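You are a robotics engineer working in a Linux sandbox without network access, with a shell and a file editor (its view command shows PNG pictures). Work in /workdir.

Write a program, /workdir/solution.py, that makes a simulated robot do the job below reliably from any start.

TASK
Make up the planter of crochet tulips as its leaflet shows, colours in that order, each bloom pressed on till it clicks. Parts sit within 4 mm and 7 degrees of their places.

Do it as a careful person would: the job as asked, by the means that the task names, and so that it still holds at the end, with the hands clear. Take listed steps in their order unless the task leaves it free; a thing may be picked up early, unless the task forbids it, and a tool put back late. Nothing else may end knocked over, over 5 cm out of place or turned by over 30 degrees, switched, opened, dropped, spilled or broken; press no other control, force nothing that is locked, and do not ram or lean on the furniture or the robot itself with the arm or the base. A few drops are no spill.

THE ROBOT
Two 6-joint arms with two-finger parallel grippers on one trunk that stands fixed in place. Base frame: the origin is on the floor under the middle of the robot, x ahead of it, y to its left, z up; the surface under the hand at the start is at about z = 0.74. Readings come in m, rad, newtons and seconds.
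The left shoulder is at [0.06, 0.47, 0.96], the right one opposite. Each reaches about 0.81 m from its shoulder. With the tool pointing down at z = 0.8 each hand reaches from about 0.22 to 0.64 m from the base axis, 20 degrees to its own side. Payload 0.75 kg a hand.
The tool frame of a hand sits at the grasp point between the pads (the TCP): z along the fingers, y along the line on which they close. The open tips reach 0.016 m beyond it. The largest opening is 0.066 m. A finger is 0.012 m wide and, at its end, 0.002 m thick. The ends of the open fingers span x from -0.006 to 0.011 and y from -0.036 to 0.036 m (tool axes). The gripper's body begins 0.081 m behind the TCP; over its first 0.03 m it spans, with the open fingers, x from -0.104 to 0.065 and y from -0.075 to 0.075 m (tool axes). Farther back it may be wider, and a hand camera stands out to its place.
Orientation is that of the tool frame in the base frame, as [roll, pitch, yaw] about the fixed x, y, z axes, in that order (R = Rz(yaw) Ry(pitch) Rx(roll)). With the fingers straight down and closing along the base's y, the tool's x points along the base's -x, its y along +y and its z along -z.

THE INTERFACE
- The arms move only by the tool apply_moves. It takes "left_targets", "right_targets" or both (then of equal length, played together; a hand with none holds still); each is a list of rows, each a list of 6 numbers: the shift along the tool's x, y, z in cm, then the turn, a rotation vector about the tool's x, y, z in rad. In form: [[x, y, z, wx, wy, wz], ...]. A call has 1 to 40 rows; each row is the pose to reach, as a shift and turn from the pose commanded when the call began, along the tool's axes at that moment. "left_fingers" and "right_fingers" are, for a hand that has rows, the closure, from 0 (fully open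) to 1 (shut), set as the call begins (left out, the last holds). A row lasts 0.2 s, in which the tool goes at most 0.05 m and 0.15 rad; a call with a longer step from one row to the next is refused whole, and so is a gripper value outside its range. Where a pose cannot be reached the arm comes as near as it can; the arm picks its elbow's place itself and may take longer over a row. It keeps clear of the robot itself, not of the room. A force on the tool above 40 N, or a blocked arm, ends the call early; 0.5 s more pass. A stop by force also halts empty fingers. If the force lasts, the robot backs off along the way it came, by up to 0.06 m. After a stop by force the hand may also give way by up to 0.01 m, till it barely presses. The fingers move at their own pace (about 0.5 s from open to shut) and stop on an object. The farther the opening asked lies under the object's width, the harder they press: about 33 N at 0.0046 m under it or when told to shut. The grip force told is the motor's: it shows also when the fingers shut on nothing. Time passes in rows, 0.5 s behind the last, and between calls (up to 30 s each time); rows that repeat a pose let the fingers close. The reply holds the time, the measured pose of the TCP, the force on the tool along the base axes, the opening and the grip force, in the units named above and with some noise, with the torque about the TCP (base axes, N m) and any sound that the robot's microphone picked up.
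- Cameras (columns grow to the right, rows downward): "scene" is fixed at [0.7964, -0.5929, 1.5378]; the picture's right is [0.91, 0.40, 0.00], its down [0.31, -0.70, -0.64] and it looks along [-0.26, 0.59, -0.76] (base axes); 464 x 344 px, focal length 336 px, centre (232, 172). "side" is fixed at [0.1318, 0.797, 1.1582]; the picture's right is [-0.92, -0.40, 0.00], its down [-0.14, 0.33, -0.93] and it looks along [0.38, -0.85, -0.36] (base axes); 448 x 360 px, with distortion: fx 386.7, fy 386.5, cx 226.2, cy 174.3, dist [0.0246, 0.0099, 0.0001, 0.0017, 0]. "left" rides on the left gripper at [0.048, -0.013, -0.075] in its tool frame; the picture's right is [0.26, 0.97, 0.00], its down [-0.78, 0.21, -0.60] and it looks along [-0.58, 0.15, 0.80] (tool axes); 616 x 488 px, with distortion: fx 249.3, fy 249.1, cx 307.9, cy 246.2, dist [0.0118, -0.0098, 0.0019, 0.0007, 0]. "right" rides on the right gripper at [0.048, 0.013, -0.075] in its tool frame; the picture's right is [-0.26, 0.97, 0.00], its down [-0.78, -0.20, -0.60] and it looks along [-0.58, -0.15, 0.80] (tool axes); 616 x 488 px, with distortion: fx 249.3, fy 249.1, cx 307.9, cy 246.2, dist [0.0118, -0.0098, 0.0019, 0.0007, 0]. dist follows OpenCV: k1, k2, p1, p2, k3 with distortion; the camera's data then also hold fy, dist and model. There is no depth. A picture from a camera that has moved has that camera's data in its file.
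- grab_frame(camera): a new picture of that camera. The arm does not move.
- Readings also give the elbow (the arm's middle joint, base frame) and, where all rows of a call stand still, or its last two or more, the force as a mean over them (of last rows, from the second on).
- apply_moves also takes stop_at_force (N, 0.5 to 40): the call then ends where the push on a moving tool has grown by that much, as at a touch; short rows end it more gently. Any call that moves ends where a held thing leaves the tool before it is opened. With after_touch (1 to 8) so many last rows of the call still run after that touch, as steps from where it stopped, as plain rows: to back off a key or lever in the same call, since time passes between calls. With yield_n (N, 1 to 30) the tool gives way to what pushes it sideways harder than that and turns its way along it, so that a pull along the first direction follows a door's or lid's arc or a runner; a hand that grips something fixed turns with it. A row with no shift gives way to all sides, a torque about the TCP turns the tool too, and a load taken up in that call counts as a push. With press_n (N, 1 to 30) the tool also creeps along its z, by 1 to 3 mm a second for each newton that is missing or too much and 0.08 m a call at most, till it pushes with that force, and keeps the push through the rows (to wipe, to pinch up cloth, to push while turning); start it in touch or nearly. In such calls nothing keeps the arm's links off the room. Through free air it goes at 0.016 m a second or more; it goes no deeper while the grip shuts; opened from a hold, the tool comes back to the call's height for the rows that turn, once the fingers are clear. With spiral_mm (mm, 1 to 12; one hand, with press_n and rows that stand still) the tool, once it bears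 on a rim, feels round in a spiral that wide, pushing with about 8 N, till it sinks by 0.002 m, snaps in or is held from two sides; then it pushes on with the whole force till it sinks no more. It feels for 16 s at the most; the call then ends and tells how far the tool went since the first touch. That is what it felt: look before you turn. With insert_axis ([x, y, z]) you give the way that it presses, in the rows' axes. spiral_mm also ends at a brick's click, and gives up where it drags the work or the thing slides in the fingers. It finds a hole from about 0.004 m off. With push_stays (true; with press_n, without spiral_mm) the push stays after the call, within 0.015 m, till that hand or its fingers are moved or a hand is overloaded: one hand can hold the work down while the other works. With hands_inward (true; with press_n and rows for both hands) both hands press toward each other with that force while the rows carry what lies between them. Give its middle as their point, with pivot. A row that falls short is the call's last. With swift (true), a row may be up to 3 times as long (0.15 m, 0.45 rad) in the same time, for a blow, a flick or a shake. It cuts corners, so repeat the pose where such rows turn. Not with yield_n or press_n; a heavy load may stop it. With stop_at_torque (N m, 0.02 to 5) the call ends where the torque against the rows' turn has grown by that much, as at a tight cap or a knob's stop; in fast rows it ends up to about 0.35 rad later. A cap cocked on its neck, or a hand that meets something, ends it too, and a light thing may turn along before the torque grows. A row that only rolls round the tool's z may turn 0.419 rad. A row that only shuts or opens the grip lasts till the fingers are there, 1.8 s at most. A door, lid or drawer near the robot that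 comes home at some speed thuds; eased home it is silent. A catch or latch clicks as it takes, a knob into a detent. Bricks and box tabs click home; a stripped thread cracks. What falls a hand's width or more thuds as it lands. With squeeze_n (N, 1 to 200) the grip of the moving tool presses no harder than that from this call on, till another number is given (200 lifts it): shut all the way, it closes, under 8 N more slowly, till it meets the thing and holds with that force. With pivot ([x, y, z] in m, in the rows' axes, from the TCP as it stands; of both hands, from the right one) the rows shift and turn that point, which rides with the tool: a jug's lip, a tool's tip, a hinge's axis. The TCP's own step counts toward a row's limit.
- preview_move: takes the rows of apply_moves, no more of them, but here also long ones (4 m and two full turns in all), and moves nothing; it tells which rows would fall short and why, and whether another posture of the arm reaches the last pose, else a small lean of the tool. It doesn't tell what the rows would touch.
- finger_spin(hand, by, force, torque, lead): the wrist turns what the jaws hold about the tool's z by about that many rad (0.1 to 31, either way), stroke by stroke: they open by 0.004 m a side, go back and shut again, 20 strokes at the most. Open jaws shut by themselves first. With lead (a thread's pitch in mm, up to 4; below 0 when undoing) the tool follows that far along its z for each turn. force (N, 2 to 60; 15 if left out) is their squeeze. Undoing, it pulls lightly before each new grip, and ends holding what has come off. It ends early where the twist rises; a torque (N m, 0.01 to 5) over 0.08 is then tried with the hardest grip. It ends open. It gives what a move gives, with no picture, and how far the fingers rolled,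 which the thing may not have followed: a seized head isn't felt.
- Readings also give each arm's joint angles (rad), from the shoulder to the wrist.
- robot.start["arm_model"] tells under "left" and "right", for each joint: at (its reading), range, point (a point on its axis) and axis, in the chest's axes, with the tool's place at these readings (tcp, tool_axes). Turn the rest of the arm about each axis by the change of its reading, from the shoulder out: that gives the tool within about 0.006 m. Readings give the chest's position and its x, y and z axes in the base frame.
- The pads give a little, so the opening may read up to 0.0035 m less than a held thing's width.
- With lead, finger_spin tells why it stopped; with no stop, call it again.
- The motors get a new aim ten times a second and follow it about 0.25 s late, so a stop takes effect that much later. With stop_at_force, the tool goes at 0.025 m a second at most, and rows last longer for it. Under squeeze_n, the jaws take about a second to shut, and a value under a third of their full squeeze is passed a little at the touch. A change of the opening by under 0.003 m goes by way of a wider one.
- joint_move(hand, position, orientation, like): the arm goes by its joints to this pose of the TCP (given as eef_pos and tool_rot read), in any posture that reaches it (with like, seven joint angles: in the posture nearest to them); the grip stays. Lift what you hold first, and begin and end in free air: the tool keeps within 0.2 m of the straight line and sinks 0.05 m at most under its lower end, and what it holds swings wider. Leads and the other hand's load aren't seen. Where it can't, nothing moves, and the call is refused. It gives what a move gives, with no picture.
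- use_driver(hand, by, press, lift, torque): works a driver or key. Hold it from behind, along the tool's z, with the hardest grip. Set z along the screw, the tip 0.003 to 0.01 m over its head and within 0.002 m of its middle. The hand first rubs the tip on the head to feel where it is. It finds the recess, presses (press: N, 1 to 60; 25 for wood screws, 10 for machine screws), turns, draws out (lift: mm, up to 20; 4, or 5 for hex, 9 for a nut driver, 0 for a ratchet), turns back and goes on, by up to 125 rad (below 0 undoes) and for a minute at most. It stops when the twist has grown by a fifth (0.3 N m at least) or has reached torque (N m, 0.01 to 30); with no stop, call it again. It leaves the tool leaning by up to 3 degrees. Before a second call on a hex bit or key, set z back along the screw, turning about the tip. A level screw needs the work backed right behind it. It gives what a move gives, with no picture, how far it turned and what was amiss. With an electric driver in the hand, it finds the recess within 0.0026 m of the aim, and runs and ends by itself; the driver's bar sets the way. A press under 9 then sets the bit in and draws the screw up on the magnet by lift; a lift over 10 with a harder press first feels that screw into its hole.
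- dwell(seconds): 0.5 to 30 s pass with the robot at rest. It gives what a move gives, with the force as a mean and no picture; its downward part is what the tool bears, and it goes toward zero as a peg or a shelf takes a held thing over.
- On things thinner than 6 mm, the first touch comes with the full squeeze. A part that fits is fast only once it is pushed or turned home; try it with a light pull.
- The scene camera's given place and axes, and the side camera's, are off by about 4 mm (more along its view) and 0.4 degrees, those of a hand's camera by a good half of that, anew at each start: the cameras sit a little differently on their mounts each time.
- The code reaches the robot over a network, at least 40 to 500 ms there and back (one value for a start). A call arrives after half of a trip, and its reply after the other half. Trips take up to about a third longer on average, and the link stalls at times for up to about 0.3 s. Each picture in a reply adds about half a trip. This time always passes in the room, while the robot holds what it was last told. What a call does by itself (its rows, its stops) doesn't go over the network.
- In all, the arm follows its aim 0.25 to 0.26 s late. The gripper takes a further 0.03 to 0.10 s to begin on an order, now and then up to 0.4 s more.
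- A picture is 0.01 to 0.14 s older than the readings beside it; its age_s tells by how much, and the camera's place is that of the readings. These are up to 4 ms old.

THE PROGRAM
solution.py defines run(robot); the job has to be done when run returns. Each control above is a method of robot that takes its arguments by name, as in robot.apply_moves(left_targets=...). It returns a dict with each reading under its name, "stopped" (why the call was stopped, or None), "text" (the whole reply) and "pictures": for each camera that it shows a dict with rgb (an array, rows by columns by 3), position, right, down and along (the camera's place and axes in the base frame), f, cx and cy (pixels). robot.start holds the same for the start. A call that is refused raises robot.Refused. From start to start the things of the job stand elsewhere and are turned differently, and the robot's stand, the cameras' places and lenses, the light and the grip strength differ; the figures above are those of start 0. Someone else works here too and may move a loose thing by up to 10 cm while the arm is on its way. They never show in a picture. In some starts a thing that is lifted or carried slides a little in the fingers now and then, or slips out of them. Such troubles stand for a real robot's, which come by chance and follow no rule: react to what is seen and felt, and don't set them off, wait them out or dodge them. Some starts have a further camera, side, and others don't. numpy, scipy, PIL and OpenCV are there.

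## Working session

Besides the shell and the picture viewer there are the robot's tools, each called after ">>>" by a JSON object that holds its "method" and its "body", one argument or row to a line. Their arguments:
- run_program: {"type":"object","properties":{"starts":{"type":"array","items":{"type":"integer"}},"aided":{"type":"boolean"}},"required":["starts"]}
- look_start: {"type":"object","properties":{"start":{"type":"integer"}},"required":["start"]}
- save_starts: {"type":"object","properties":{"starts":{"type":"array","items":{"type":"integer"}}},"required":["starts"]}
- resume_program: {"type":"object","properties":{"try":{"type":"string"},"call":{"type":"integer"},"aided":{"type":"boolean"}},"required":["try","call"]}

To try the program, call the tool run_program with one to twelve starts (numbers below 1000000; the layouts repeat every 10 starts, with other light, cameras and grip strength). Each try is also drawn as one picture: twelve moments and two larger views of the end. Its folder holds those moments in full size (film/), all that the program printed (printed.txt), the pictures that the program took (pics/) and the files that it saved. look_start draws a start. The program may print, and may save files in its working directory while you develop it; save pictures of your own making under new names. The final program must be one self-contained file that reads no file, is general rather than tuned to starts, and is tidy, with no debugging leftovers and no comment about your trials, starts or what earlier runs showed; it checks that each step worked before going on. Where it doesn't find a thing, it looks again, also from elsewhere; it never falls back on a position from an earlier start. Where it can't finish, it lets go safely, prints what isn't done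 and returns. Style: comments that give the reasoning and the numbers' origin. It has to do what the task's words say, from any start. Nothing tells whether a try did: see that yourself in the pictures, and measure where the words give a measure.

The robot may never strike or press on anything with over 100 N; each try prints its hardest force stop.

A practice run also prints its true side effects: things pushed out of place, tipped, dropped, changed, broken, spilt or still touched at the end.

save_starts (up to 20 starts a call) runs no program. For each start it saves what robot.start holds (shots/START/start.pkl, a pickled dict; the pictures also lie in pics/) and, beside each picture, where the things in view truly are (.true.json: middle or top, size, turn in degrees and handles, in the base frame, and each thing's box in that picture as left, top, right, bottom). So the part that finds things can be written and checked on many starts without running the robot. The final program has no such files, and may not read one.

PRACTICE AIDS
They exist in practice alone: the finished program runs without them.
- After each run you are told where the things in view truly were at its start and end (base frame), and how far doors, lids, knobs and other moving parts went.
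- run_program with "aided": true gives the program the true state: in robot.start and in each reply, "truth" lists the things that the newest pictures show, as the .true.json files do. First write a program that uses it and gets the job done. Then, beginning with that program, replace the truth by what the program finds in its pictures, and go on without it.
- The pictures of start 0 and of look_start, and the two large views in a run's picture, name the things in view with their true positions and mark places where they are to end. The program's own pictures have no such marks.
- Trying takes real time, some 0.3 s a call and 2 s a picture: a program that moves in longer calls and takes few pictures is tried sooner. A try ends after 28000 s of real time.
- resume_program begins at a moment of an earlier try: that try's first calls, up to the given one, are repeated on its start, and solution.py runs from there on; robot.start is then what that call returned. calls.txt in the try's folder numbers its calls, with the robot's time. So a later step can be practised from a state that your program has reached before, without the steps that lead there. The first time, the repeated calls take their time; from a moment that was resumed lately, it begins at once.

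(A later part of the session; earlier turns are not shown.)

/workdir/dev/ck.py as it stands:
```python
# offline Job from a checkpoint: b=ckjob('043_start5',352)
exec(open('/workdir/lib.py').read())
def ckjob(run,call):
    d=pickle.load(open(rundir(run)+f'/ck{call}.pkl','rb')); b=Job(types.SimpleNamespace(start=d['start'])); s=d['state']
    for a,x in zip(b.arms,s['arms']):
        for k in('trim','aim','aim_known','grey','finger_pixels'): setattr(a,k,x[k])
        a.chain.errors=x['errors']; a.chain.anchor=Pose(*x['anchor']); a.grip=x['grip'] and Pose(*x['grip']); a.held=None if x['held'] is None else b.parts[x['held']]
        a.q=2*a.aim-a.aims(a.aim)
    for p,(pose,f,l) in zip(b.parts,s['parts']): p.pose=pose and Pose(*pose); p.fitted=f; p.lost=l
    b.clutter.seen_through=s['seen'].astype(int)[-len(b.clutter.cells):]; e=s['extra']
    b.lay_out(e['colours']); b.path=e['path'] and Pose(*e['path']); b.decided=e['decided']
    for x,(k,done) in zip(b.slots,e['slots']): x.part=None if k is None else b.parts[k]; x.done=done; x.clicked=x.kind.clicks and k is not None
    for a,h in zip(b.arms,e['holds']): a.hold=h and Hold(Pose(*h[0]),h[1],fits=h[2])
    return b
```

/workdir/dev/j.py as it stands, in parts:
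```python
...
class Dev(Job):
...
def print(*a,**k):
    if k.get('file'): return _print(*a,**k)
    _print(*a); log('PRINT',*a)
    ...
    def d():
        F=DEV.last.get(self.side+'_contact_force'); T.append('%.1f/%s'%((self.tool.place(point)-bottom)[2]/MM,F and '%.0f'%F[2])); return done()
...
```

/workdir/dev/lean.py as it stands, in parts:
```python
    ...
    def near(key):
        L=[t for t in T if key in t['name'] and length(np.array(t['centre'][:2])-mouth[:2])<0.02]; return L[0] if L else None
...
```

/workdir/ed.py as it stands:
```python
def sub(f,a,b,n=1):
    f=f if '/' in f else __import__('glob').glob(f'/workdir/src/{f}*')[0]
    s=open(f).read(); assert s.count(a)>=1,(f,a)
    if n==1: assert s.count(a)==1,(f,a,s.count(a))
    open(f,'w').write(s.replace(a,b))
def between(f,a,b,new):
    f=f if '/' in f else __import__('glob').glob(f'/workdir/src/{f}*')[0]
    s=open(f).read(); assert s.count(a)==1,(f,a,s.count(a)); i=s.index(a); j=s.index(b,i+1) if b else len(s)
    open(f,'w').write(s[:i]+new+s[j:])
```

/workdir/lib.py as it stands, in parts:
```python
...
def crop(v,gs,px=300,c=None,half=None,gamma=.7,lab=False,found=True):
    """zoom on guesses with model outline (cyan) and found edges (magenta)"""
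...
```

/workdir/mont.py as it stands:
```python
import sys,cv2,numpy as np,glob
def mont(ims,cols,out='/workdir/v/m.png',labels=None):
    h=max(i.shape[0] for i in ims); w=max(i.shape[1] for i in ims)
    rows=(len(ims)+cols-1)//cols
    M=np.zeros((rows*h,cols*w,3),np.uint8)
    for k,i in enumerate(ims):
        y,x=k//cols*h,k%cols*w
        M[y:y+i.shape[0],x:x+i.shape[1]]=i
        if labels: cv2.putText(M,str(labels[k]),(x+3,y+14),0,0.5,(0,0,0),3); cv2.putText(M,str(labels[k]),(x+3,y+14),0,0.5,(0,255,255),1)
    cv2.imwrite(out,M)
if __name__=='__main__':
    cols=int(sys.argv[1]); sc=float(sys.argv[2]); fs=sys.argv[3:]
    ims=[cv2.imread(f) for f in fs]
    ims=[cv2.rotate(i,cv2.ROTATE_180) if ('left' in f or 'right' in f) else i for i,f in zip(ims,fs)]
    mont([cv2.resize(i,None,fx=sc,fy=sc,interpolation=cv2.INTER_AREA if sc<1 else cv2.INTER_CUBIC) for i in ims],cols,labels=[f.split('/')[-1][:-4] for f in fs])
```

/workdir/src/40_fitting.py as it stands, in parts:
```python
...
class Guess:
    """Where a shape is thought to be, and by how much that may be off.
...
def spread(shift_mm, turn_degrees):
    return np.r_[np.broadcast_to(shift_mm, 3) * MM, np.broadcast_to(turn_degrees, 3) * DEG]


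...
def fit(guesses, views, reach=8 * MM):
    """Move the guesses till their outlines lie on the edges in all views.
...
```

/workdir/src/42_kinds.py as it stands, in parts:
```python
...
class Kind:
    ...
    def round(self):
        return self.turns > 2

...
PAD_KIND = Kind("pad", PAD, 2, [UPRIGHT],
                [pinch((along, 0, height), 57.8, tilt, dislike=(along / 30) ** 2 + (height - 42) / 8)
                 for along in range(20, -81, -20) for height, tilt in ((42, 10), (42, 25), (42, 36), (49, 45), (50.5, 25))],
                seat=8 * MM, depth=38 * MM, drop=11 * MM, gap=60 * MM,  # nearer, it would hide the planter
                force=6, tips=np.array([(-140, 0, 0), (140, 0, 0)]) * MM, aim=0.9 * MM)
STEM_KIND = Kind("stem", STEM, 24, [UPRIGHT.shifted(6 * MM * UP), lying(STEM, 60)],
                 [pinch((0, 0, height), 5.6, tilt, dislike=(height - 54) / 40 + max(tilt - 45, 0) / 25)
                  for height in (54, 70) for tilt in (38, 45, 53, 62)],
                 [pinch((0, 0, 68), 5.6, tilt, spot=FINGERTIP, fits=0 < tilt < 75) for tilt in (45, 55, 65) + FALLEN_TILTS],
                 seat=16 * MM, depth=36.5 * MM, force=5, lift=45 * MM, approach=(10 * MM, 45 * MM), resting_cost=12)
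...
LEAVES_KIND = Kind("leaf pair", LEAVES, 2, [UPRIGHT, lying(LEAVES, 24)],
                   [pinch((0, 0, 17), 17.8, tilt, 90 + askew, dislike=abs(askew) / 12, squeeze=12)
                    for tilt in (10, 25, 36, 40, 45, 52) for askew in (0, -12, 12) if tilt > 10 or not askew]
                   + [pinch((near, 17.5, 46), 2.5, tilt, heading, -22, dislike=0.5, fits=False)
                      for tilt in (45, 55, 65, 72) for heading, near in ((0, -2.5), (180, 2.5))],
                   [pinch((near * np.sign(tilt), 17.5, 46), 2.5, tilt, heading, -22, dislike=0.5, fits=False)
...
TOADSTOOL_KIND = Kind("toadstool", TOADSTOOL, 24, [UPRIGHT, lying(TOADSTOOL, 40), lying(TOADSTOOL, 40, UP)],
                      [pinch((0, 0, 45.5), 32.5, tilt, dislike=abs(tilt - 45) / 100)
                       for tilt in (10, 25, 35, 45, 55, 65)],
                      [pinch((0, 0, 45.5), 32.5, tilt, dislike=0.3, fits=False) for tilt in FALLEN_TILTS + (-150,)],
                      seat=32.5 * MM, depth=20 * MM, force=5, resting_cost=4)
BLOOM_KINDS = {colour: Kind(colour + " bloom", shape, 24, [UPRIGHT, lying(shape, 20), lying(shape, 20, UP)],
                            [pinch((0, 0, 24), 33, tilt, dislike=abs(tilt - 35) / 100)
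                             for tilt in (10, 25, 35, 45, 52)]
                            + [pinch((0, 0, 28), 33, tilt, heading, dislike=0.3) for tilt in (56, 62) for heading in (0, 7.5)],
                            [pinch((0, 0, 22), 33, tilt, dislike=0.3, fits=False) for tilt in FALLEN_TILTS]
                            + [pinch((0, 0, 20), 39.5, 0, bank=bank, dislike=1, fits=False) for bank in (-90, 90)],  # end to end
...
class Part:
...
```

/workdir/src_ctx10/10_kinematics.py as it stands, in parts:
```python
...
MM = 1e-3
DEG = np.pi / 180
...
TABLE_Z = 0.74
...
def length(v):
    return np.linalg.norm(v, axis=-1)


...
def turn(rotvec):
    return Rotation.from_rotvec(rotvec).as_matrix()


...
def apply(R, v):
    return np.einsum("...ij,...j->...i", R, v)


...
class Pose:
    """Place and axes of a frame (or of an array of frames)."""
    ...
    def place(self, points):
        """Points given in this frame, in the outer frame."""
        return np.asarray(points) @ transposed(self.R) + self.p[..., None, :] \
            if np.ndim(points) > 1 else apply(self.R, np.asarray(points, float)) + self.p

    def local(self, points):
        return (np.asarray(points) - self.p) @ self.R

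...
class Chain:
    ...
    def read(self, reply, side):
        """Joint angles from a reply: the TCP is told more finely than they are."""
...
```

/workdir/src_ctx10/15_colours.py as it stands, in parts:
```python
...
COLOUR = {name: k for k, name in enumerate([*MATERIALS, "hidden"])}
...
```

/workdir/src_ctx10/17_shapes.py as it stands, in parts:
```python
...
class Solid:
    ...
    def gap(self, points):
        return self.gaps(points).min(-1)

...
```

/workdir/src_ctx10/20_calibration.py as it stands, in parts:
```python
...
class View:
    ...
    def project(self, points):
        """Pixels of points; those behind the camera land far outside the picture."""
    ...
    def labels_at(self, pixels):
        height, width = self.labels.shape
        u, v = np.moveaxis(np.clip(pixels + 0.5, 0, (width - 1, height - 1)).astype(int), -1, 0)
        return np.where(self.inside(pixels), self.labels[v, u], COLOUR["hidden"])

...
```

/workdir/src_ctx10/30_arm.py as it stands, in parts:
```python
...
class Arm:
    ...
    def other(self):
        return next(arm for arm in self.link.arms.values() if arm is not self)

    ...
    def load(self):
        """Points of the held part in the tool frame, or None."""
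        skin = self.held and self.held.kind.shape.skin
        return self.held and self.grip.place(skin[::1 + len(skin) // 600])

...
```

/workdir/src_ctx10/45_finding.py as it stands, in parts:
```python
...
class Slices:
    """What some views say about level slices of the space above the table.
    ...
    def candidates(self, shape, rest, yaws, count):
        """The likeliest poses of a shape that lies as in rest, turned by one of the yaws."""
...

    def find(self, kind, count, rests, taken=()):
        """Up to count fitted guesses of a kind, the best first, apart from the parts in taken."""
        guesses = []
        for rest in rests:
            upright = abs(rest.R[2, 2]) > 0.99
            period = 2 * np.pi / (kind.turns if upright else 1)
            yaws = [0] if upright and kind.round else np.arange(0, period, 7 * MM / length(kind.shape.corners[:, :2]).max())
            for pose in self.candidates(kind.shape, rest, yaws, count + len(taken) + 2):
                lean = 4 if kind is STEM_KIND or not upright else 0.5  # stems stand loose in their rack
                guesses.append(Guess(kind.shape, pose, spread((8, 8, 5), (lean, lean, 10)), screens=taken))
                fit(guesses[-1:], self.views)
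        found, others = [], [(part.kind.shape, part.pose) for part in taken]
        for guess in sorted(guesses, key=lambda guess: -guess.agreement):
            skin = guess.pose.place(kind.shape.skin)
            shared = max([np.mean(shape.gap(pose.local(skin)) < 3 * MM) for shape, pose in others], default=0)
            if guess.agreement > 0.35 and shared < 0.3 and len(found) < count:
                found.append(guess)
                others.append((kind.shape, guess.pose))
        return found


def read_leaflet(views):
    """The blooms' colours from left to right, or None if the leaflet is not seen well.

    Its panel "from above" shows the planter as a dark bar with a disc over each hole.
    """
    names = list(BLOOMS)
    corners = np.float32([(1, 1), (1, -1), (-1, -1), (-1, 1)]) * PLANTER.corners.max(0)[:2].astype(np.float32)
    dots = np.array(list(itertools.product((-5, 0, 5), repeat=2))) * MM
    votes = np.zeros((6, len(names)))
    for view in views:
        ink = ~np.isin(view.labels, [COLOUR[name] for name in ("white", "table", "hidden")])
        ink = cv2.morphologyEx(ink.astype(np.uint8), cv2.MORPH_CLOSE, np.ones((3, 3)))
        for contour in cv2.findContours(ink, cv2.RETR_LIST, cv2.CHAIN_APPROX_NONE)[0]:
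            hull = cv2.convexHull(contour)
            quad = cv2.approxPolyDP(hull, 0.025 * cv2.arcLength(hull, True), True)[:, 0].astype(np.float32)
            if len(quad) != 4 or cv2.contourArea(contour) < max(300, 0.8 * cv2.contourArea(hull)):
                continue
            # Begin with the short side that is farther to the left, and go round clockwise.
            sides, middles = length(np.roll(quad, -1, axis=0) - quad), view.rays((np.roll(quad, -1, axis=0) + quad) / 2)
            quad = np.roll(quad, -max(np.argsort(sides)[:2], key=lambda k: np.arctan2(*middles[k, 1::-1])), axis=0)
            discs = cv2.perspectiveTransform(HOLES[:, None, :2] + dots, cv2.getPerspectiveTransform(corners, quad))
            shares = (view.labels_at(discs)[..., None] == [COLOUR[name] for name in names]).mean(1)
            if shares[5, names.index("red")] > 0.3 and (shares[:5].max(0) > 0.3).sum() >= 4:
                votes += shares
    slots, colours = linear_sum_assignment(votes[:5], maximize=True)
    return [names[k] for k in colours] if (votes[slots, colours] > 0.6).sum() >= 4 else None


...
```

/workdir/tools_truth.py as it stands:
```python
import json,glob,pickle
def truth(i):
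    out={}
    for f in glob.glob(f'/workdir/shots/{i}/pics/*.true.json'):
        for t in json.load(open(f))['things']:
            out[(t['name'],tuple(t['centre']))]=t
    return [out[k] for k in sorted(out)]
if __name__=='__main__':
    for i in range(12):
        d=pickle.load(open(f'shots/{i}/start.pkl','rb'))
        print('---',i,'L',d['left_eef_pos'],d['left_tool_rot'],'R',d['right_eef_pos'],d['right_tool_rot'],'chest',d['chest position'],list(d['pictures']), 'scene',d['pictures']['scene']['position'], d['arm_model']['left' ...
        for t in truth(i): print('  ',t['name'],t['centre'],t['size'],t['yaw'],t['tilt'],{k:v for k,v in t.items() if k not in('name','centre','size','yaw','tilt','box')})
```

```bash
cd /workdir && cat src/30_arm.py
```

```text
# ----------------------------------------------------------------------------
# Moving a soft, sticky arm precisely
# ----------------------------------------------------------------------------

class Trouble(Exception):
    """A step that did not work; the caller may look again and retry."""


class Hopeless(Exception):
    """The job can't be finished."""


FULL_OPENING = 66 * MM
FULL_SQUEEZE = 200  # N; this lifts the limit

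# A joint rests below its aim by SAG for each N m of weight on it, and friction
# holds it back by STICK plus STICK_BY_LOAD for each N m. It yields by GIVE for
# each N m of a push. All are in rad, measured as aim minus reading.
SAG = np.array([0, 3.0, 2.9, 16, 12, 0]) * 1e-3
STICK = np.array([4.0, 3.5, 3.0, 2, 2, 4]) * 1e-3
STICK_BY_LOAD = np.array([0, 1.3, 1.2, 0, 0, 0]) * 1e-3
GIVE = np.array([3.0, 4.0, 3.7, 16, 11, 40]) * 1e-3


class Arm:
    """One arm, steered through the aims of its joints so as to allow for their lag."""

    def __init__(self, link, side):
        self.link, self.side = link, side
        self.chain = Chain(link.robot.start, side)
        self.update(link.robot.start)
        self.trim = np.zeros((2, 6))  # learnt lag beyond the model, going down and going up
        self.lose_aim()
        # Parked, the hand hangs in front of its shoulder, 0.3 m above the table.
        self.parked = self.chain.solve(Pose(self.chain.shoulder + [0.24, 0, 0.09], leaning(0, 0.1)))
        self.held = None  # the part in the fingers
        self.grip = None  # its pose in the tool frame
        self.hold = None  # how it was taken
        self.misses = 0  # and how often it has missed its place since

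    def update(self, reply):
        self.q = self.chain.read(reply, self.side)
        self.opening = reply[self.side + "_gripper_width"]

    @property
    def tool(self):
        return self.chain.tool(self.q)

    @property
    def other(self):
        return next(arm for arm in self.link.arms.values() if arm is not self)

    @property
    def load(self):
        """Points of the held part in the tool frame, or None."""
        skin = self.held and self.held.kind.shape.skin
        return self.held and self.grip.place(skin[::1 + len(skin) // 600])

    def learn_camera(self, views):
        """Find the fingers in this camera's pictures; they are its grey card."""
        brightest = np.max([view.rgb.max(2) for view in views], axis=0)
        always_dark = (brightest < 0.45 * np.percentile(brightest, 75)).astype(np.uint8)
        core = cv2.erode(always_dark, np.ones((9, 9))) > 0
        self.grey = np.mean([view.rgb[core].mean(0) for view in views], axis=0)
        self.finger_pixels = cv2.dilate(always_dark, np.ones((13, 13))) > 0

    def aims(self, q, way=0):
        """The aims that bring the joints to q, going up (way 1), down (-1) or resting (0)."""
        load = self.chain.weight_torque(q)
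        trim = (self.trim[0] * (1 - way) + self.trim[1] * (1 + way)) / 2
        return q - SAG * load + way * (STICK + STICK_BY_LOAD * np.abs(load)) + trim

    def lose_aim(self):
        """Rows count from the commanded pose, which after a stop can only be guessed."""
        self.aim, self.aim_known = self.aims(self.q), False

    def regain_aim(self):
        """joint_move takes an absolute pose, so it makes the commanded pose known again."""
        aim = self.aims(self.q)
        pose = self.chain.nominal(aim)
        with contextlib.suppress(Trouble):
            reply = self.link.call("joint_move", hand=self.side, position=pose.p.tolist(),
                                   orientation=Rotation.from_matrix(pose.R).as_euler("xyz").tolist(),
                                   like=np.insert(aim * self.chain.sign, 2, 0.0).tolist())
            self.aim, self.aim_known = aim, not reply["stopped"]

    def _rows(self, poses, **options):
        """Command poses of the faultless arm's tool, 40 at the most."""
        rows = self.chain.nominal(self.aim).inverse() @ poses
        reply = self.link.call("apply_moves", **options, **{
            self.side + "_targets": np.c_[rows.p * 100, rotvec_of(rows.R).round(9)].tolist()})
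        self.aim = self.chain.solve_nominal(poses[-1])
        if reply["stopped"]:
            self.lose_aim()
        self.check_grip()
        if reply["stopped"]:
            raise Trouble(f"the {self.side} arm was stopped: {reply['stopped']}")

    def check_grip(self):
        if self.held and self.opening < self.hold.width / 2:
            part = self.release()
            part.lost = True
            raise Trouble(f"the {part.kind.name} slipped out of the fingers")

    def release(self):
        """Note that the held part is held no longer."""
        part, self.held = self.held, None
        part.pose = self.tool @ self.grip
        return part

    def _steps(self, path):
        """How far the tool shifts and turns from each posture to the next."""
        pose = self.chain.nominal(path)
        return length(np.diff(pose.p, axis=0)), length(rotvec_of(pose.R[1:] @ transposed(pose.R[:-1])))

    def send(self, aims):
        """Command these aims, with rows put between where a step is near the limits of 0.05 m and 0.15 rad."""
        aims = np.vstack([self.aim, aims])
        shifts, turns = self._steps(aims)
        cuts = np.maximum(shifts / 0.045, turns / 0.135)
        cuts[0] = max(cuts[0], np.abs(aims[1] - aims[0]).max() / 0.03)  # a gentle start
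        aims = np.vstack([np.linspace(a, b, int(cut) + 2)[1:] for a, b, cut in zip(aims, aims[1:], cuts)])
        for first in range(0, len(aims), 40):
            self._rows(self.chain.nominal(aims[first:first + 40]))

    def _paced(self, path, stride):
        """The path cut into even rows, with a gentle start and end."""
        shifts, turns = self._steps(path)
        effort = np.max([shifts / stride, turns / 0.11, np.abs(np.diff(path, axis=0)).max(1) / 0.15], axis=0)
        done = np.r_[0, np.cumsum(effort + 1e-9)]
        rows = np.arange(np.ceil(done[-1]) + 1) + 0.5
        share = np.cumsum(np.minimum(1, np.minimum(rows, rows[::-1])))
        marks = np.r_[0, share / share[-1]] * done[-1]
        return np.stack([np.interp(marks, done, joint) for joint in path.T], axis=1)

    def follow(self, path, stride=0.03, relax=True, learn=True):
        """Go through these postures, by stride a row.

        A joint that is held by friction slowly creeps on to its aim, so at the
        end the aims are relaxed to the middle of the friction band.
        """
        path = self._paced(np.vstack([self.q, path]), stride)
        way = np.clip(np.diff(path, axis=0) / 0.05e-3, -1, 1)
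        aims = self.aims(path[1:], way)
        self.send(np.vstack([aims, aims[-1], aims[-1]] + [self.aims(path[-1])] * relax))
        miss = path[-1] - self.q
        if np.abs(miss).max() > 0.08:  # far more than friction and load explain
            self.lose_aim()
            raise Trouble(f"the {self.side} arm did not arrive")
        if learn:
            lesson = np.clip(miss, -0.01, 0.01) * (np.abs(way[-1]) == 1)
            self.trim += lesson * (0.3 + 0.15 * np.outer([-1, 1], way[-1]))
            self.trim = np.clip(self.trim, -0.03, 0.03)

    def straight(self, goal, stride=0.01, **options):
        path = self.chain.solve(self.tool.toward(goal, np.linspace(0, 1, 16)[1:]))
        if not self.chain.possible(path).all() or np.abs(np.diff(path, axis=0)).max() > 0.5:
            raise Trouble(f"the {self.side} arm can't go straight there")
        self.follow(path, stride, **options)

    def slide(self, shift, stride=0.003):
        """Shift the aim without any turn, which would add a jitter of some mrad."""
        rows = int(np.clip(np.ceil(length(shift) / stride), 2, 39))
        share = np.r_[np.arange(1, rows + 1), rows] / rows
        self._rows(self.chain.nominal(self.aim).shifted(share[:, None] * shift))

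    def _speeds(self, point):
        """How a point that rides with the tool moves with each joint."""
        J = self.chain.jacobian(self.q + self.chain.errors[OFFSETS])
        return J[:3] - cross_matrix(self.tool.R @ point) @ J[3:]

    def settle(self, goal, point, tolerance, tries=5):
        """Nudge the arm till a point that rides with the tool is at goal.

        Each joint is taken as a hinge with play: it stays put till its aim has
        left the friction band. The band is taken narrow so as to fall short.
        """
        for _ in range(tries):
            wanted, shift = goal - self.tool.place(point), np.zeros(3)
            if length(wanted) < tolerance:
                break
            low = np.minimum(self.aims(self.q, -0.8), self.aim)
            high = np.maximum(self.aims(self.q, 0.8), self.aim)
            by_shift, speeds = np.linalg.inv(self.chain.jacobian(self.aim))[:, :3], self._speeds(point)
            for _ in range(60):
                aim = self.aim + by_shift @ shift
                shift += 0.6 * (wanted - speeds @ (aim - np.clip(aim, low, high)))
            self.slide(shift)
        return length(goal - self.tool.place(point))

    def come_down_to(self, pose, point, tolerance):
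        """Arrive at pose from above with this point of the tool on its plumb line.

        Each arrival scatters by about 1 mm, but the readings show by how much,
        and from there a short way straight down drifts by only a third of that.
        So the hand bobs up and comes down again till an arrival is good.
        """
        bias = np.zeros(3)
        for attempt in range(14):
            bob = pose.shifted(bias + np.outer([8, 4, 0], UP) * MM)
            self.follow(self.chain.solve(bob), stride=0.004, relax=False, learn=attempt % 4 == 0)
            miss = pose.place(point) - self.tool.place(point)
            if length(miss[:2]) < tolerance * (1 + attempt / 10) and abs(miss[2]) < 1.5 * MM:
                return
            if attempt > 1 and length(miss) > 5 * MM:
                raise Trouble(f"something holds the {self.side} hand back")
            bias = np.clip(bias + 0.5 * miss * (attempt % 4 > 0), -4 * MM, 4 * MM)

    def lower(self, point, bottom, force, step, done=lambda: False):
        """Take a point of the tool straight down to bottom, pushing with force at the most.

        Aiming deeper would make a blocked tool skid sideways, as the joints give
        unequally. So the way that is owed is turned into a force, and each joint
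        is given its own share of that force.
        """
        start, lag = self.tool, self.aim - self.aims(self.q)
        top = start.place(point)
        wanted, drift = top[2], np.zeros(3)
        while not done():
            at, speeds = self.tool.place(point), self._speeds(point)
            owed = max(at[2] - wanted, 0)
            push = owed / (speeds[2] ** 2 @ GIVE)
            if push > force or at[2] < bottom[2] - 2 * MM:
                break
            advance = np.clip(at[2] - bottom[2], 3 * MM, step)
            wanted -= advance
            drift[:2] += 0.5 * np.clip(bottom - at, -2 * MM, 2 * MM)[:2]
            drift = np.clip(drift, -4 * MM, 4 * MM)
            q = self.chain.solve(start.shifted(drift + UP * (wanted + owed - top[2])))
            aim = self.aims(q) + lag - GIVE * speeds[2] * push
            self.send(np.array([(self.aim + aim) / 2, aim, aim]))
        self.send(np.array([self.aims(self.q)] * 2))

    def fingers(self, opening, squeeze=FULL_SQUEEZE):
        closure = float(np.clip(1 - opening / FULL_OPENING, 0, 1))
        self._rows(self.chain.nominal(self.aim[None]), squeeze_n=squeeze, **{self.side + "_fingers": closure})

    def look(self):
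        picture = self.link.call("grab_frame", camera=self.side)["pictures"][self.side]
        for arm in (self, self.other):
            arm.check_grip()
        return View(picture, self, self.other)

    def looking(self, eye, at, lift=20 * DEG):
        """Tool poses from which the camera at eye sees at, lift off the fingers' direction.

        The open fingers hide the sides of the picture from about 22 degrees on.
        """
        gaze = unit(at - eye)
        R = leaning(np.arctan2(gaze[..., 1], gaze[..., 0]), np.arccos(-gaze[..., 2]) - lift)
        return Pose(eye - apply(R, self.chain.mount().p), R)


class Link:
    """The robot's two arms, kept up to date by every reply."""

    def __init__(self, robot):
        self.robot = robot
        self.pressing = None  # the slot that a click would come from
        self.arms = {side: Arm(self, side) for side in ("left", "right")}

    def call(self, name, **arguments):
        try:
            reply = getattr(self.robot, name)(**arguments)
        except self.robot.Refused as refusal:
            raise Trouble(f"{name} was refused: {refusal}") from None
        sounds = [line for line in reply["text"].splitlines() if line.startswith("heard")]
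        if self.pressing and any("snap" in sound or "click" in sound for sound in sounds):
            self.pressing.clicked = True
        for arm in self.arms.values():
            if arm.side + "_eef_pos" in reply:
                arm.update(reply)
        return reply
```

```bash
cd /workdir && sed -n 1,135p src/10_kinematics.py && cat ed.py && grep -n "find" dev/*.py | cut -c1-200 | head
```

```text
import contextlib
import itertools
from dataclasses import dataclass, field, replace
from functools import cached_property, lru_cache

import cv2
import numpy as np
from scipy import ndimage, sparse
from scipy.optimize import least_squares, linear_sum_assignment
from scipy.spatial import ConvexHull, cKDTree
from scipy.spatial.transform import Rotation

# ----------------------------------------------------------------------------
# Geometry helpers. Lengths are in m and angles in rad, in the base frame.
# ----------------------------------------------------------------------------

MM = 1e-3
DEG = np.pi / 180
UP = np.array([0.0, 0.0, 1.0])
TABLE_Z = 0.74


def unit(v):
    v = np.asarray(v, float)
    return v / np.maximum(np.linalg.norm(v, axis=-1, keepdims=True), 1e-12)


def length(v):
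    return np.linalg.norm(v, axis=-1)


def wrap(angle, period=2 * np.pi):
    return (angle + period / 2) % period - period / 2


def turn(rotvec):
    return Rotation.from_rotvec(rotvec).as_matrix()


def rotvec_of(R):
    return Rotation.from_matrix(R).as_rotvec()


def about(axis, angle):
    """Rotations about the x, y or z axis (0, 1, 2), for any array of angles."""
    c, s = np.cos(angle), np.sin(angle)
    i, j = (axis + 1) % 3, (axis + 2) % 3
    R = np.zeros(np.shape(angle) + (3, 3))
    R[..., axis, axis] = 1
    R[..., i, i], R[..., j, j], R[..., j, i], R[..., i, j] = c, c, s, -s
    return R


def apply(R, v):
    return np.einsum("...ij,...j->...i", R, v)


def transposed(R):
    return np.swapaxes(R, -1, -2)


def cross_matrix(v):
    return np.cross(np.eye(3), v[..., None, :])


def swing(a, b):
    """The smallest rotation that takes direction a to direction b."""
    axis = np.cross(a, b)
    if length(axis) < 1e-9:
        axis = np.cross(a, [1.0, 0.1, 0.0])
    return turn(unit(axis) * angle_between(a, b))


def leaning(heading, tilt):
    """Tool axes: fingers down, then leant forward by tilt toward heading.

    The fingers close along a level line and the camera is on the underside,
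    from where it sees the foot of a held part and what lies below it.
    """
    heading, tilt = np.broadcast_arrays(heading, tilt)
    return about(2, heading) @ about(1, np.pi - tilt)


@dataclass
class Pose:
    """Place and axes of a frame (or of an array of frames)."""
    p: np.ndarray
    R: np.ndarray

    def __matmul__(self, other):
        return Pose(self.p + apply(self.R, other.p), self.R @ other.R)

    def __getitem__(self, index):
        return Pose(self.p[index], self.R[index])

    def inverse(self):
        return Pose(-apply(transposed(self.R), self.p), transposed(self.R))

    def place(self, points):
        """Points given in this frame, in the outer frame."""
        return np.asarray(points) @ transposed(self.R) + self.p[..., None, :] \
            if np.ndim(points) > 1 else apply(self.R, np.asarray(points, float)) + self.p

    def local(self, points):
        return (np.asarray(points) - self.p) @ self.R

    def shifted(self, shift):
        p = self.p + shift
        return Pose(p, np.broadcast_to(self.R, p.shape + (3,)))

    def nudged(self, step):
        """Shifted by step[:3] and turned about its own origin by step[3:]."""
        return Pose(self.p + step[:3], turn(step[3:]) @ self.R)

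    def toward(self, goal, share):
        share = np.asarray(share, float)[..., None]
        return Pose(self.p + share * (goal.p - self.p),
                    turn(share * rotvec_of(goal.R @ self.R.T)) @ self.R)


def standing(x, y, yaw=0.0, z=TABLE_Z):
    x, y, yaw, z = np.broadcast_arrays(x, y, yaw, z)
    return Pose(np.stack([x, y, z], -1).astype(float), about(2, yaw))


def stacked(poses, axis=0):
    return Pose(np.stack([pose.p for pose in poses], axis), np.stack([pose.R for pose in poses], axis))


def yaw_of(pose):
    return np.arctan2(pose.R[..., 1, 0], pose.R[..., 0, 0])


def angle_between(a, b):
    return np.arctan2(length(np.cross(a, b)), (a * b).sum(-1))
def sub(f,a,b,n=1):
    f=f if '/' in f else __import__('glob').glob(f'/workdir/src/{f}*')[0]
    s=open(f).read(); assert s.count(a)>=1,(f,a)
    if n==1: assert s.count(a)==1,(f,a,s.count(a))
    open(f,'w').write(s.replace(a,b))
def between(f,a,b,new):
    f=f if '/' in f else __import__('glob').glob(f'/workdir/src/{f}*')[0]
    s=open(f).read(); assert s.count(a)==1,(f,a,s.count(a)); i=s.index(a); j=s.index(b,i+1) if b else len(s)
    open(f,'w').write(s[:i]+new+s[j:])
dev/anch.py:16:    for c in cv2.findContours(m,cv2.RETR_EXTERNAL,cv2.CHAIN_APPROX_NONE)[0]:
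dev/anch0.py:14:    for c in cv2.findContours(m,cv2.RETR_EXTERNAL,cv2.CHAIN_APPROX_NONE)[0]:
dev/h.py:35:_find=Slices.find
dev/h.py:36:def _quiet_find(self,*a):
dev/h.py:37:    DEV.quiet=1; r=_find(self,*a); DEV.quiet=0; log('  find',a[0].name,len(self.views),[(round(g.agreement,2),(g.pose.p/MM).round().tolist(),round(g.pose.R[2,2],2)) for g in r]); return r
dev/h.py:38:Slices.find=_quiet_find
dev/j.py:73:def find_ck(robot):
dev/j.py:86:    CK=find_ck(robot)
dev/mc.py:6:    for m in re.finditer(r'\[(\d+) \d+s\] MOVE (\w+ bloom|leaf pair|toadstool|pad) \w+ [\d.]+ from \[ *([-\d.]+) +([-\d.]+) *\]',L):
dev/mkworld.py:5:        G=S.find(kind,c+1,kind.rests[:1],parts); parts+=[Part(kind,g.pose) for g in G[:c]]
```

```bash
cd /workdir && export OMP_NUM_THREADS=1 OPENBLAS_NUM_THREADS=1 && rm -rf src_ctx9 && cp -r src src_ctx11 && python3 - <<'E'
from ed import *
between('45','    def find(self, kind, count, rests, taken=()):','def read_leaflet','''    def tumbled(self, shape, near, taken):
        """The likeliest poses of a shape that may lie anyhow, even on other parts, within 0.3 m of near.

        Many random poses are laid over spots of its colours, and the best ones climb toward more support.
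        """
        random, origin = np.random.default_rng(0), np.r_[self.cells[0, 0], TABLE_Z]
        support = np.stack([self.support(height, shape.accepts.any(0)) for height in np.arange(50) * self.CELL], -1)
        cells = np.argwhere(support > 0.3)
        spots = origin + cells * self.CELL
        free = (length(spots - near) < 0.3) & np.all([part.kind.shape.gap(part.pose.local(spots)) > 4 * MM for part in taken], 0)
        support[tuple(cells[~free].T)] = 0
        if not free.any():
            return []
        probes = random.uniform(shape.corners.min(0) - 10 * MM, shape.corners.max(0) + 10 * MM, (20000, 3))
        gaps = shape.gap(probes)
        probes = np.vstack([probes[gaps < 0.5 * MM][:100], probes[np.abs(gaps - 7 * MM) < 2 * MM][:100]]) - shape.middle

        def best(poses, count):
            at = np.moveaxis(poses.place(probes) - origin, -1, 0) / self.CELL
            return np.argsort(ndimage.map_coordinates(support, at, order=1) @ np.repeat([-1, 1], 100), axis=0)[:count]

        R = Rotation.random(30000, random).as_matrix()
        poses = Pose(random.choice(spots[free], len(R)) - apply(R, random.choice(probes[:100], len(R))), R)
        poses = poses[best(poses, 100)]
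        for step in np.geomspace(0.15 * shape.radius, 1 * MM, 25):
            shifts, turns = random.normal(0, step, (2, 20, 100, 3)) * (np.arange(20) > 0)[:, None, None]
            turns /= np.ptp(shape.corners, axis=0) @ (1 - np.eye(3)) / 4  # so that they move its rim about as far
            poses = Pose(poses.p + shifts, poses.R @ turn(turns.reshape(-1, 3)).reshape(20, 100, 3, 3))
            poses = poses[best(poses, 1)[0], np.arange(100)]
        chosen = []
        for k in best(poses, 100):
            if all(length(poses.p[k] - other.p) > 15 * MM or poses.R[k, :, 2] @ other.R[:, 2] < 0.9 for other in chosen):
                chosen.append(poses[k])
        return [Pose(pose.place(-shape.middle), pose.R) for pose in chosen[:8]]

    def find(self, kind, count, rests, taken=(), near=()):
        """Up to count fitted guesses of a kind, the best first, apart from the parts in taken.

        Round the places in near, they are looked for in all other poses too.
        """
        guesses, shape = [], kind.shape
        for rest in rests:
            upright = abs(rest.R[2, 2]) > 0.99
            period = 2 * np.pi / (kind.turns if upright else 1)
            yaws = [0] if upright and kind.round else np.arange(0, period, 7 * MM / length(shape.corners[:, :2]).max())
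            lean = 4 if kind is STEM_KIND or not upright else 0.5  # stems stand loose in their rack
            guesses += [Guess(shape, pose, spread((8, 8, 5), (lean, lean, 10)), screens=taken)
                        for pose in self.candidates(shape, rest, yaws, count + len(taken) + 2)]
        handicaps = [0] * len(guesses)
        for pose in [pose for place in near for pose in self.tumbled(shape, place, taken)]:
            guesses.append(Guess(shape, pose, spread(6, 10), Pose(pose.place(shape.middle), pose.R), taken))
            handicaps.append(0.12)  # a pose that is free in all ways agrees better by chance
        for guess, handicap in zip(guesses, handicaps):
            fit([guess], self.views)
            guess.agreement -= handicap
        found, others = [], [(part.kind.shape, part.pose) for part in taken]
        for guess in sorted(guesses, key=lambda guess: -guess.agreement):
            skin = guess.pose.place(shape.skin)
            shared = max([np.mean(other.gap(pose.local(skin)) < 3 * MM) for other, pose in others], default=0)
            if guess.agreement > 0.35 and shared < 0.3 and len(found) < count:
                found.append(guess)
                others.append((shape, guess.pose))
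        return found


''')
E
cat > dev/tumble.py <<'E'
exec(open('/workdir/dev/ck.py').read())
def test(run,ck,kind,first,near,lostidx=None):
    link,V,st=load(run); b=ckjob(run,ck); V=V[first:first+30]
    parts=[Part(p.kind,Pose(*s[0]),s[2],s[1]) for p,s in zip(b.parts,st['parts'])]
    taken=[p for p in parts if not p.lost and p.kind is not kind]
    S=Slices(V); t=time.time(); P=S.tumbled(kind.shape,np.array(near),taken); print(run,[v.call for v in V[::29]],'tumbled %.0fs'%(time.time()-t)); t=time.time()
    G=[]
    for pose in P:
        g=Guess(kind.shape, pose, spread(6, 10), Pose(pose.place(kind.shape.middle), pose.R), taken); fit([g],V); G.append(g)
        print('  ',pose.place(kind.shape.middle)/MM,pose.R[:,2],'->',g.pose.place(kind.shape.middle)/MM,g.pose.R[:,2],'%.2f %d'%(g.agreement,g.shown/MM))
    print('fit %.0fs'%(time.time()-t)); return G,V
if __name__=='__main__':
    for a in [('050_start115',101,PAD_KIND,37,(.566,-.18,.9)),('050_start119',116,PAD_KIND,39,(.32,.1,.86)),('050_start121',174,TOADSTOOL_KIND,68,(.387,.08,.74))]:
        test(*a)
E
python3 dev/tumble.py
```

```text
bash: 12362 Killed                     python3 dev/tumble.py
```

```bash
cd /workdir && export OMP_NUM_THREADS=1 OPENBLAS_NUM_THREADS=1 && free -g | head -2 && python3 - <<'E'
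from ed import *
between('45','        cells = np.argwhere(support > 0.3)','        probes = random.uniform','''        cells = np.argwhere(support > 0.3)
        spots = origin + cells * self.CELL
        known = cKDTree(np.vstack([part.kind.shape.skin @ part.pose.R.T + part.pose.p for part in taken]))
        free = length(spots - near) < 0.3
        for part in taken:
            close = np.flatnonzero(length(part.pose.local(spots) - part.kind.shape.middle) < part.kind.shape.radius + 4 * MM)
            free[close] &= part.kind.shape.gap(part.pose.local(spots[close])) > 4 * MM
        support[tuple(cells[~free].T)] = 0
        print(len(cells),free.sum())
        if not free.any():
            return []
''')
sub('45','        known = cKDTree(np.vstack([part.kind.shape.skin @ part.pose.R.T + part.pose.p for part in taken]))\n','')
E
(ulimit -v 6000000; python3 dev/tumble.py 2>&1 | tail -40)
```

```text
               total        used        free      shared  buff/cache   available
Mem:               3           0           3           0           0           3
480578 187013
050_start115 [105, 176] tumbled 12s
   [ 565.43 -178.37  789.93] [ 0.66 -0.52  0.54] -> [ 564.78 -174.8   793.37] [ 0.69 -0.54  0.49] 0.78 8453
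   [ 564.75 -168.87  796.71] [-0.46  0.57  0.68] -> [ 564.3  -174.6   793.12] [-0.34  0.43  0.84] 0.84 11949
   [ 562.58 -180.49  783.03] [-0.12  0.43  0.9 ] -> [ 564.32 -174.62  793.01] [-0.34  0.42  0.84] 0.84 11953
   [ 567.53 -172.65  790.97] [-0.69  0.54 -0.49] -> [ 565.   -174.8   793.29] [-0.68  0.53 -0.51] 0.73 8470
   [ 561.71 -171.68  799.77] [ 0.45 -0.55 -0.7 ] -> [ 564.02 -173.92  794.84] [ 0.34 -0.43 -0.84] 0.89 8798
   [ 572.55 -180.78  783.68] [-0.56  0.52  0.65] -> [ 564.59 -174.87  792.6 ] [-0.35  0.42  0.84] 0.79 11074
   [ 576.4  -175.34  781.95] [ 0.64 -0.59 -0.49] -> [ 567.01 -177.1   791.34] [ 0.56 -0.56 -0.61] 0.56 5730
   [ 553.71 -196.19  784.58] [-0.15  0.49  0.86] -> [ 559.71 -183.3   792.08] [-0.31  0.44  0.84] 0.44 6171
fit 5s
432277 114660
050_start119 [113, 184] tumbled 12s
   [323.29  98.6  819.29] [-0.97 -0.25 -0.01] -> [325.04 100.05 812.6 ] [-0.97 -0.24  0.04] 0.58 2633
   [324.31 102.39 816.27] [0.01 0.04 1.  ] -> [324.12  99.91 812.1 ] [ 0. -0.  1.] 0.74 4553
   [329.05 114.   819.75] [0.97 0.16 0.16] -> [324.94 101.46 812.19] [ 0.97  0.24 -0.03] 0.54 2394
   [321.29 106.84 815.57] [ 0.09  0.01 -1.  ] -> [324.9   99.8  813.47] [-0.01  0.   -1.  ] 0.69 2918
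   [327.93  77.4  820.49] [-0.97 -0.23  0.13] -> [326.51  91.65 814.26] [-0.97 -0.24  0.03] 0.44 2051
   [331.19  88.85 817.07] [-0.03 -0.03  1.  ] -> [324.31  99.83 812.73] [ 0. -0.  1.] 0.68 4247
   [331.58  72.57 817.09] [ 0.22  0.08 -0.97] -> [332.24  72.39 817.49] [ 0.18  0.04 -0.98] 0.40 2092
   [329.61  88.47 817.84] [ 0.18  0.1  -0.98] -> [325.66  99.28 813.2 ] [ 0.03  0.02 -1.  ] 0.58 2494
fit 4s
1432000 85895
050_start121 [173, 236] tumbled 12s
   [317.92  80.49 771.1 ] [-0.43 -0.05 -0.9 ] -> [317.41  78.79 768.77] [-0.42 -0.02 -0.91] 0.38 509
   [312.11  69.81 751.38] [-0.01  0.78  0.63] -> [314.1   72.19 749.25] [-0.04  0.7   0.71] 0.16 200
   [311.38  91.07 750.47] [-0.03 -0.89  0.45] -> [313.86  91.63 748.83] [-0.16 -0.84  0.51] 0.10 131
   [317.73  75.75 747.48] [-0.44  0.3   0.85] -> [316.33  74.98 748.34] [-0.37  0.38  0.85] 0.19 240
   [317.2   70.32 751.77] [-0.44  0.77  0.47] -> [315.61  72.15 751.7 ] [-0.25  0.71  0.66] 0.17 222
   [318.63  71.47 763.59] [-0.55  0.66 -0.51] -> [318.88  72.8  764.93] [-0.54  0.6  -0.59] 0.19 266
   [311.82  94.13 759.68] [-0.01 -0.99 -0.13] -> [312.25  91.53 758.94] [-0.04 -0.97 -0.25] 0.15 191
   [306.31  76.77 771.73] [ 0.32  0.22 -0.92] -> [308.04  77.69 770.78] [ 0.25  0.08 -0.97] 0.16 191
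fit 3s
```

```bash
cd /workdir && export OMP_NUM_THREADS=1 OPENBLAS_NUM_THREADS=1 && python3 - <<'E'
from ed import *
sub('45','        cells = np.argwhere(support > 0.3)\n','        cells = np.argwhere(support > 0.3)\n')
sub('45','        print(len(cells),free.sum())\n        if not free.any():','        free &= (support - ndimage.uniform_filter(support, 9))[tuple(cells.T)] > 0.25  # a haze of dark and white comes from trunk and wall\n        print(len(cells),free.sum())\n        if not free.any():')
E
cat > /tmp/a.py <<'E'
__name__='x'
exec(open('/workdir/dev/tumble.py').read())
G,V=test('050_start121',174,TOADSTOOL_KIND,68,(.387,.08,.74))
g=max(G,key=lambda g:g.agreement); c=g.pose.place(g.shape.middle)
def inside(v):
    u=v.project(c); return 30<u[0]<586 and 30<u[1]<458 and v.labels_at(u[None])[0]!=COLOUR['hidden']
I=sorted([v for v in V if inside(v)],key=lambda v:length(v.pose.p-c))[:4]
mont([crop(v,[g],300,lab=l) for l in (0,1) for v in I],4)
E
python3 /tmp/a.py
```

```text
1432000 12313
050_start121 [173, 236] tumbled 12s
   [318.26  79.32 771.05] [-0.46 -0.02 -0.89] -> [317.44  78.86 768.72] [-0.41 -0.02 -0.91] 0.39 524
   [319.79  85.52 767.05] [-0.54 -0.49 -0.68] -> [317.49  82.27 766.99] [-0.41 -0.4  -0.82] 0.25 340
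   [315.21  71.38 750.11] [-0.29  0.62  0.73] -> [314.36  71.94 749.85] [-0.15  0.68  0.72] 0.18 231
   [310.22  90.82 751.66] [ 0.13 -0.9   0.42] -> [312.4   92.62 746.23] [-0.06 -0.8   0.6 ] 0.09 113
   [319.46  76.89 748.1 ] [-0.55  0.22  0.81] -> [317.02  76.15 747.67] [-0.42  0.3   0.86] 0.17 205
   [318.91  71.74 764.35] [-0.53  0.63 -0.57] -> [318.93  73.09 765.55] [-0.54  0.51 -0.67] 0.19 274
   [308.63  69.92 765.66] [ 0.16  0.71 -0.69] -> [309.85  70.77 766.45] [ 0.2   0.64 -0.74] 0.12 149
   [307.2   76.15 772.49] [ 0.33  0.26 -0.91] -> [308.19  77.68 771.22] [ 0.24  0.09 -0.97] 0.15 181
fit 3s
```

View /workdir/v/m.png

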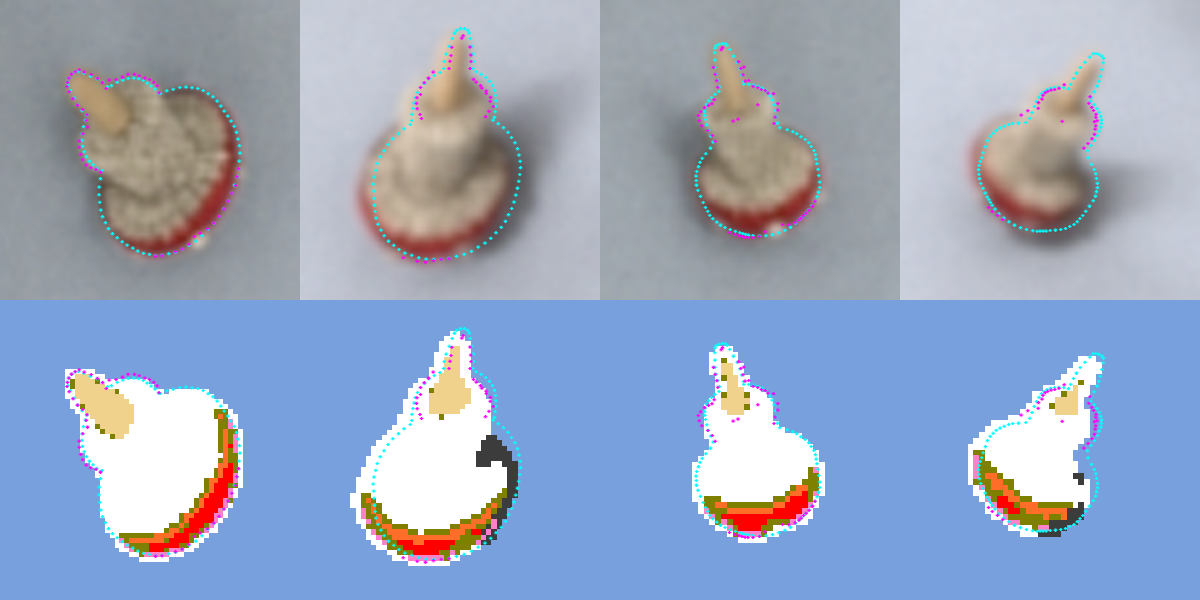

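```bash
cd /workdir && python3 - <<'E'
import pickle,glob,collections,os
for f in sorted(glob.glob('runs/*/views.pkl')):
    try: d=pickle.load(open(f,'rb'))
    except Exception as e: continue
    C=collections.Counter()
    for v in d['views']:
        for t in v.get('truth') or []:
            if t.get('tilt',0)>12 and any(k in t['name'] for k in('toad','leaf','bloom','stem','pad')) and t['foot_top_z'][0]<0.745: C[t['name'].replace('crochet ','')[:14],int(t['tilt'])//4*4]+=1
    C={k:n for k,n in C.items() if n>5}
    if C: print(f.split('/')[1],C)
E
python3 - <<'E'
exec(open('/workdir/lib.py').read())
for k in (TOADSTOOL_KIND,LEAVES_KIND,BLOOM_KINDS['red']): print(k.name,[(round(np.arccos(r.R[2,2])/DEG),(r.p/MM).round()) for r in k.rests])
E
```

```text
038_start5 {('tulip bloom', 88): 34}
043_start5 {('toadstool', 68): 98}
044_start3 {('toadstool', 68): 48}
046_start13 {('toadstool', 68): 175}
046_start15 {('toadstool', 68): 131}
049_start100 {('tulip bloom', 88): 33}
049_start103 {('toadstool', 68): 205}
049_start104 {('toadstool', 68): 186}
049_start109 {('leaf pair', 92): 211}
050_start111 {('tulip bloom', 180): 77}
050_start113 {('toadstool', 68): 45}
050_start114 {('toadstool', 68): 13}
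050_start115 {('soil pad', 32): 84}
050_start121 {('toadstool', 152): 115, ('tulip bloom', 88): 115, ('tulip bloom', 84): 115}
toadstool [(0, array([0., 0., 0.])), (71, array([0., 0., 2.])), (180, array([ 0.,  0., 59.]))]
leaf pair [(0, array([0., 0., 0.])), (94, array([ 0.,  0., 12.]))]
red bloom [(0, array([0., 0., 0.])), (87, array([ 0.,  0., 16.])), (180, array([ 0.,  0., 40.]))]
```

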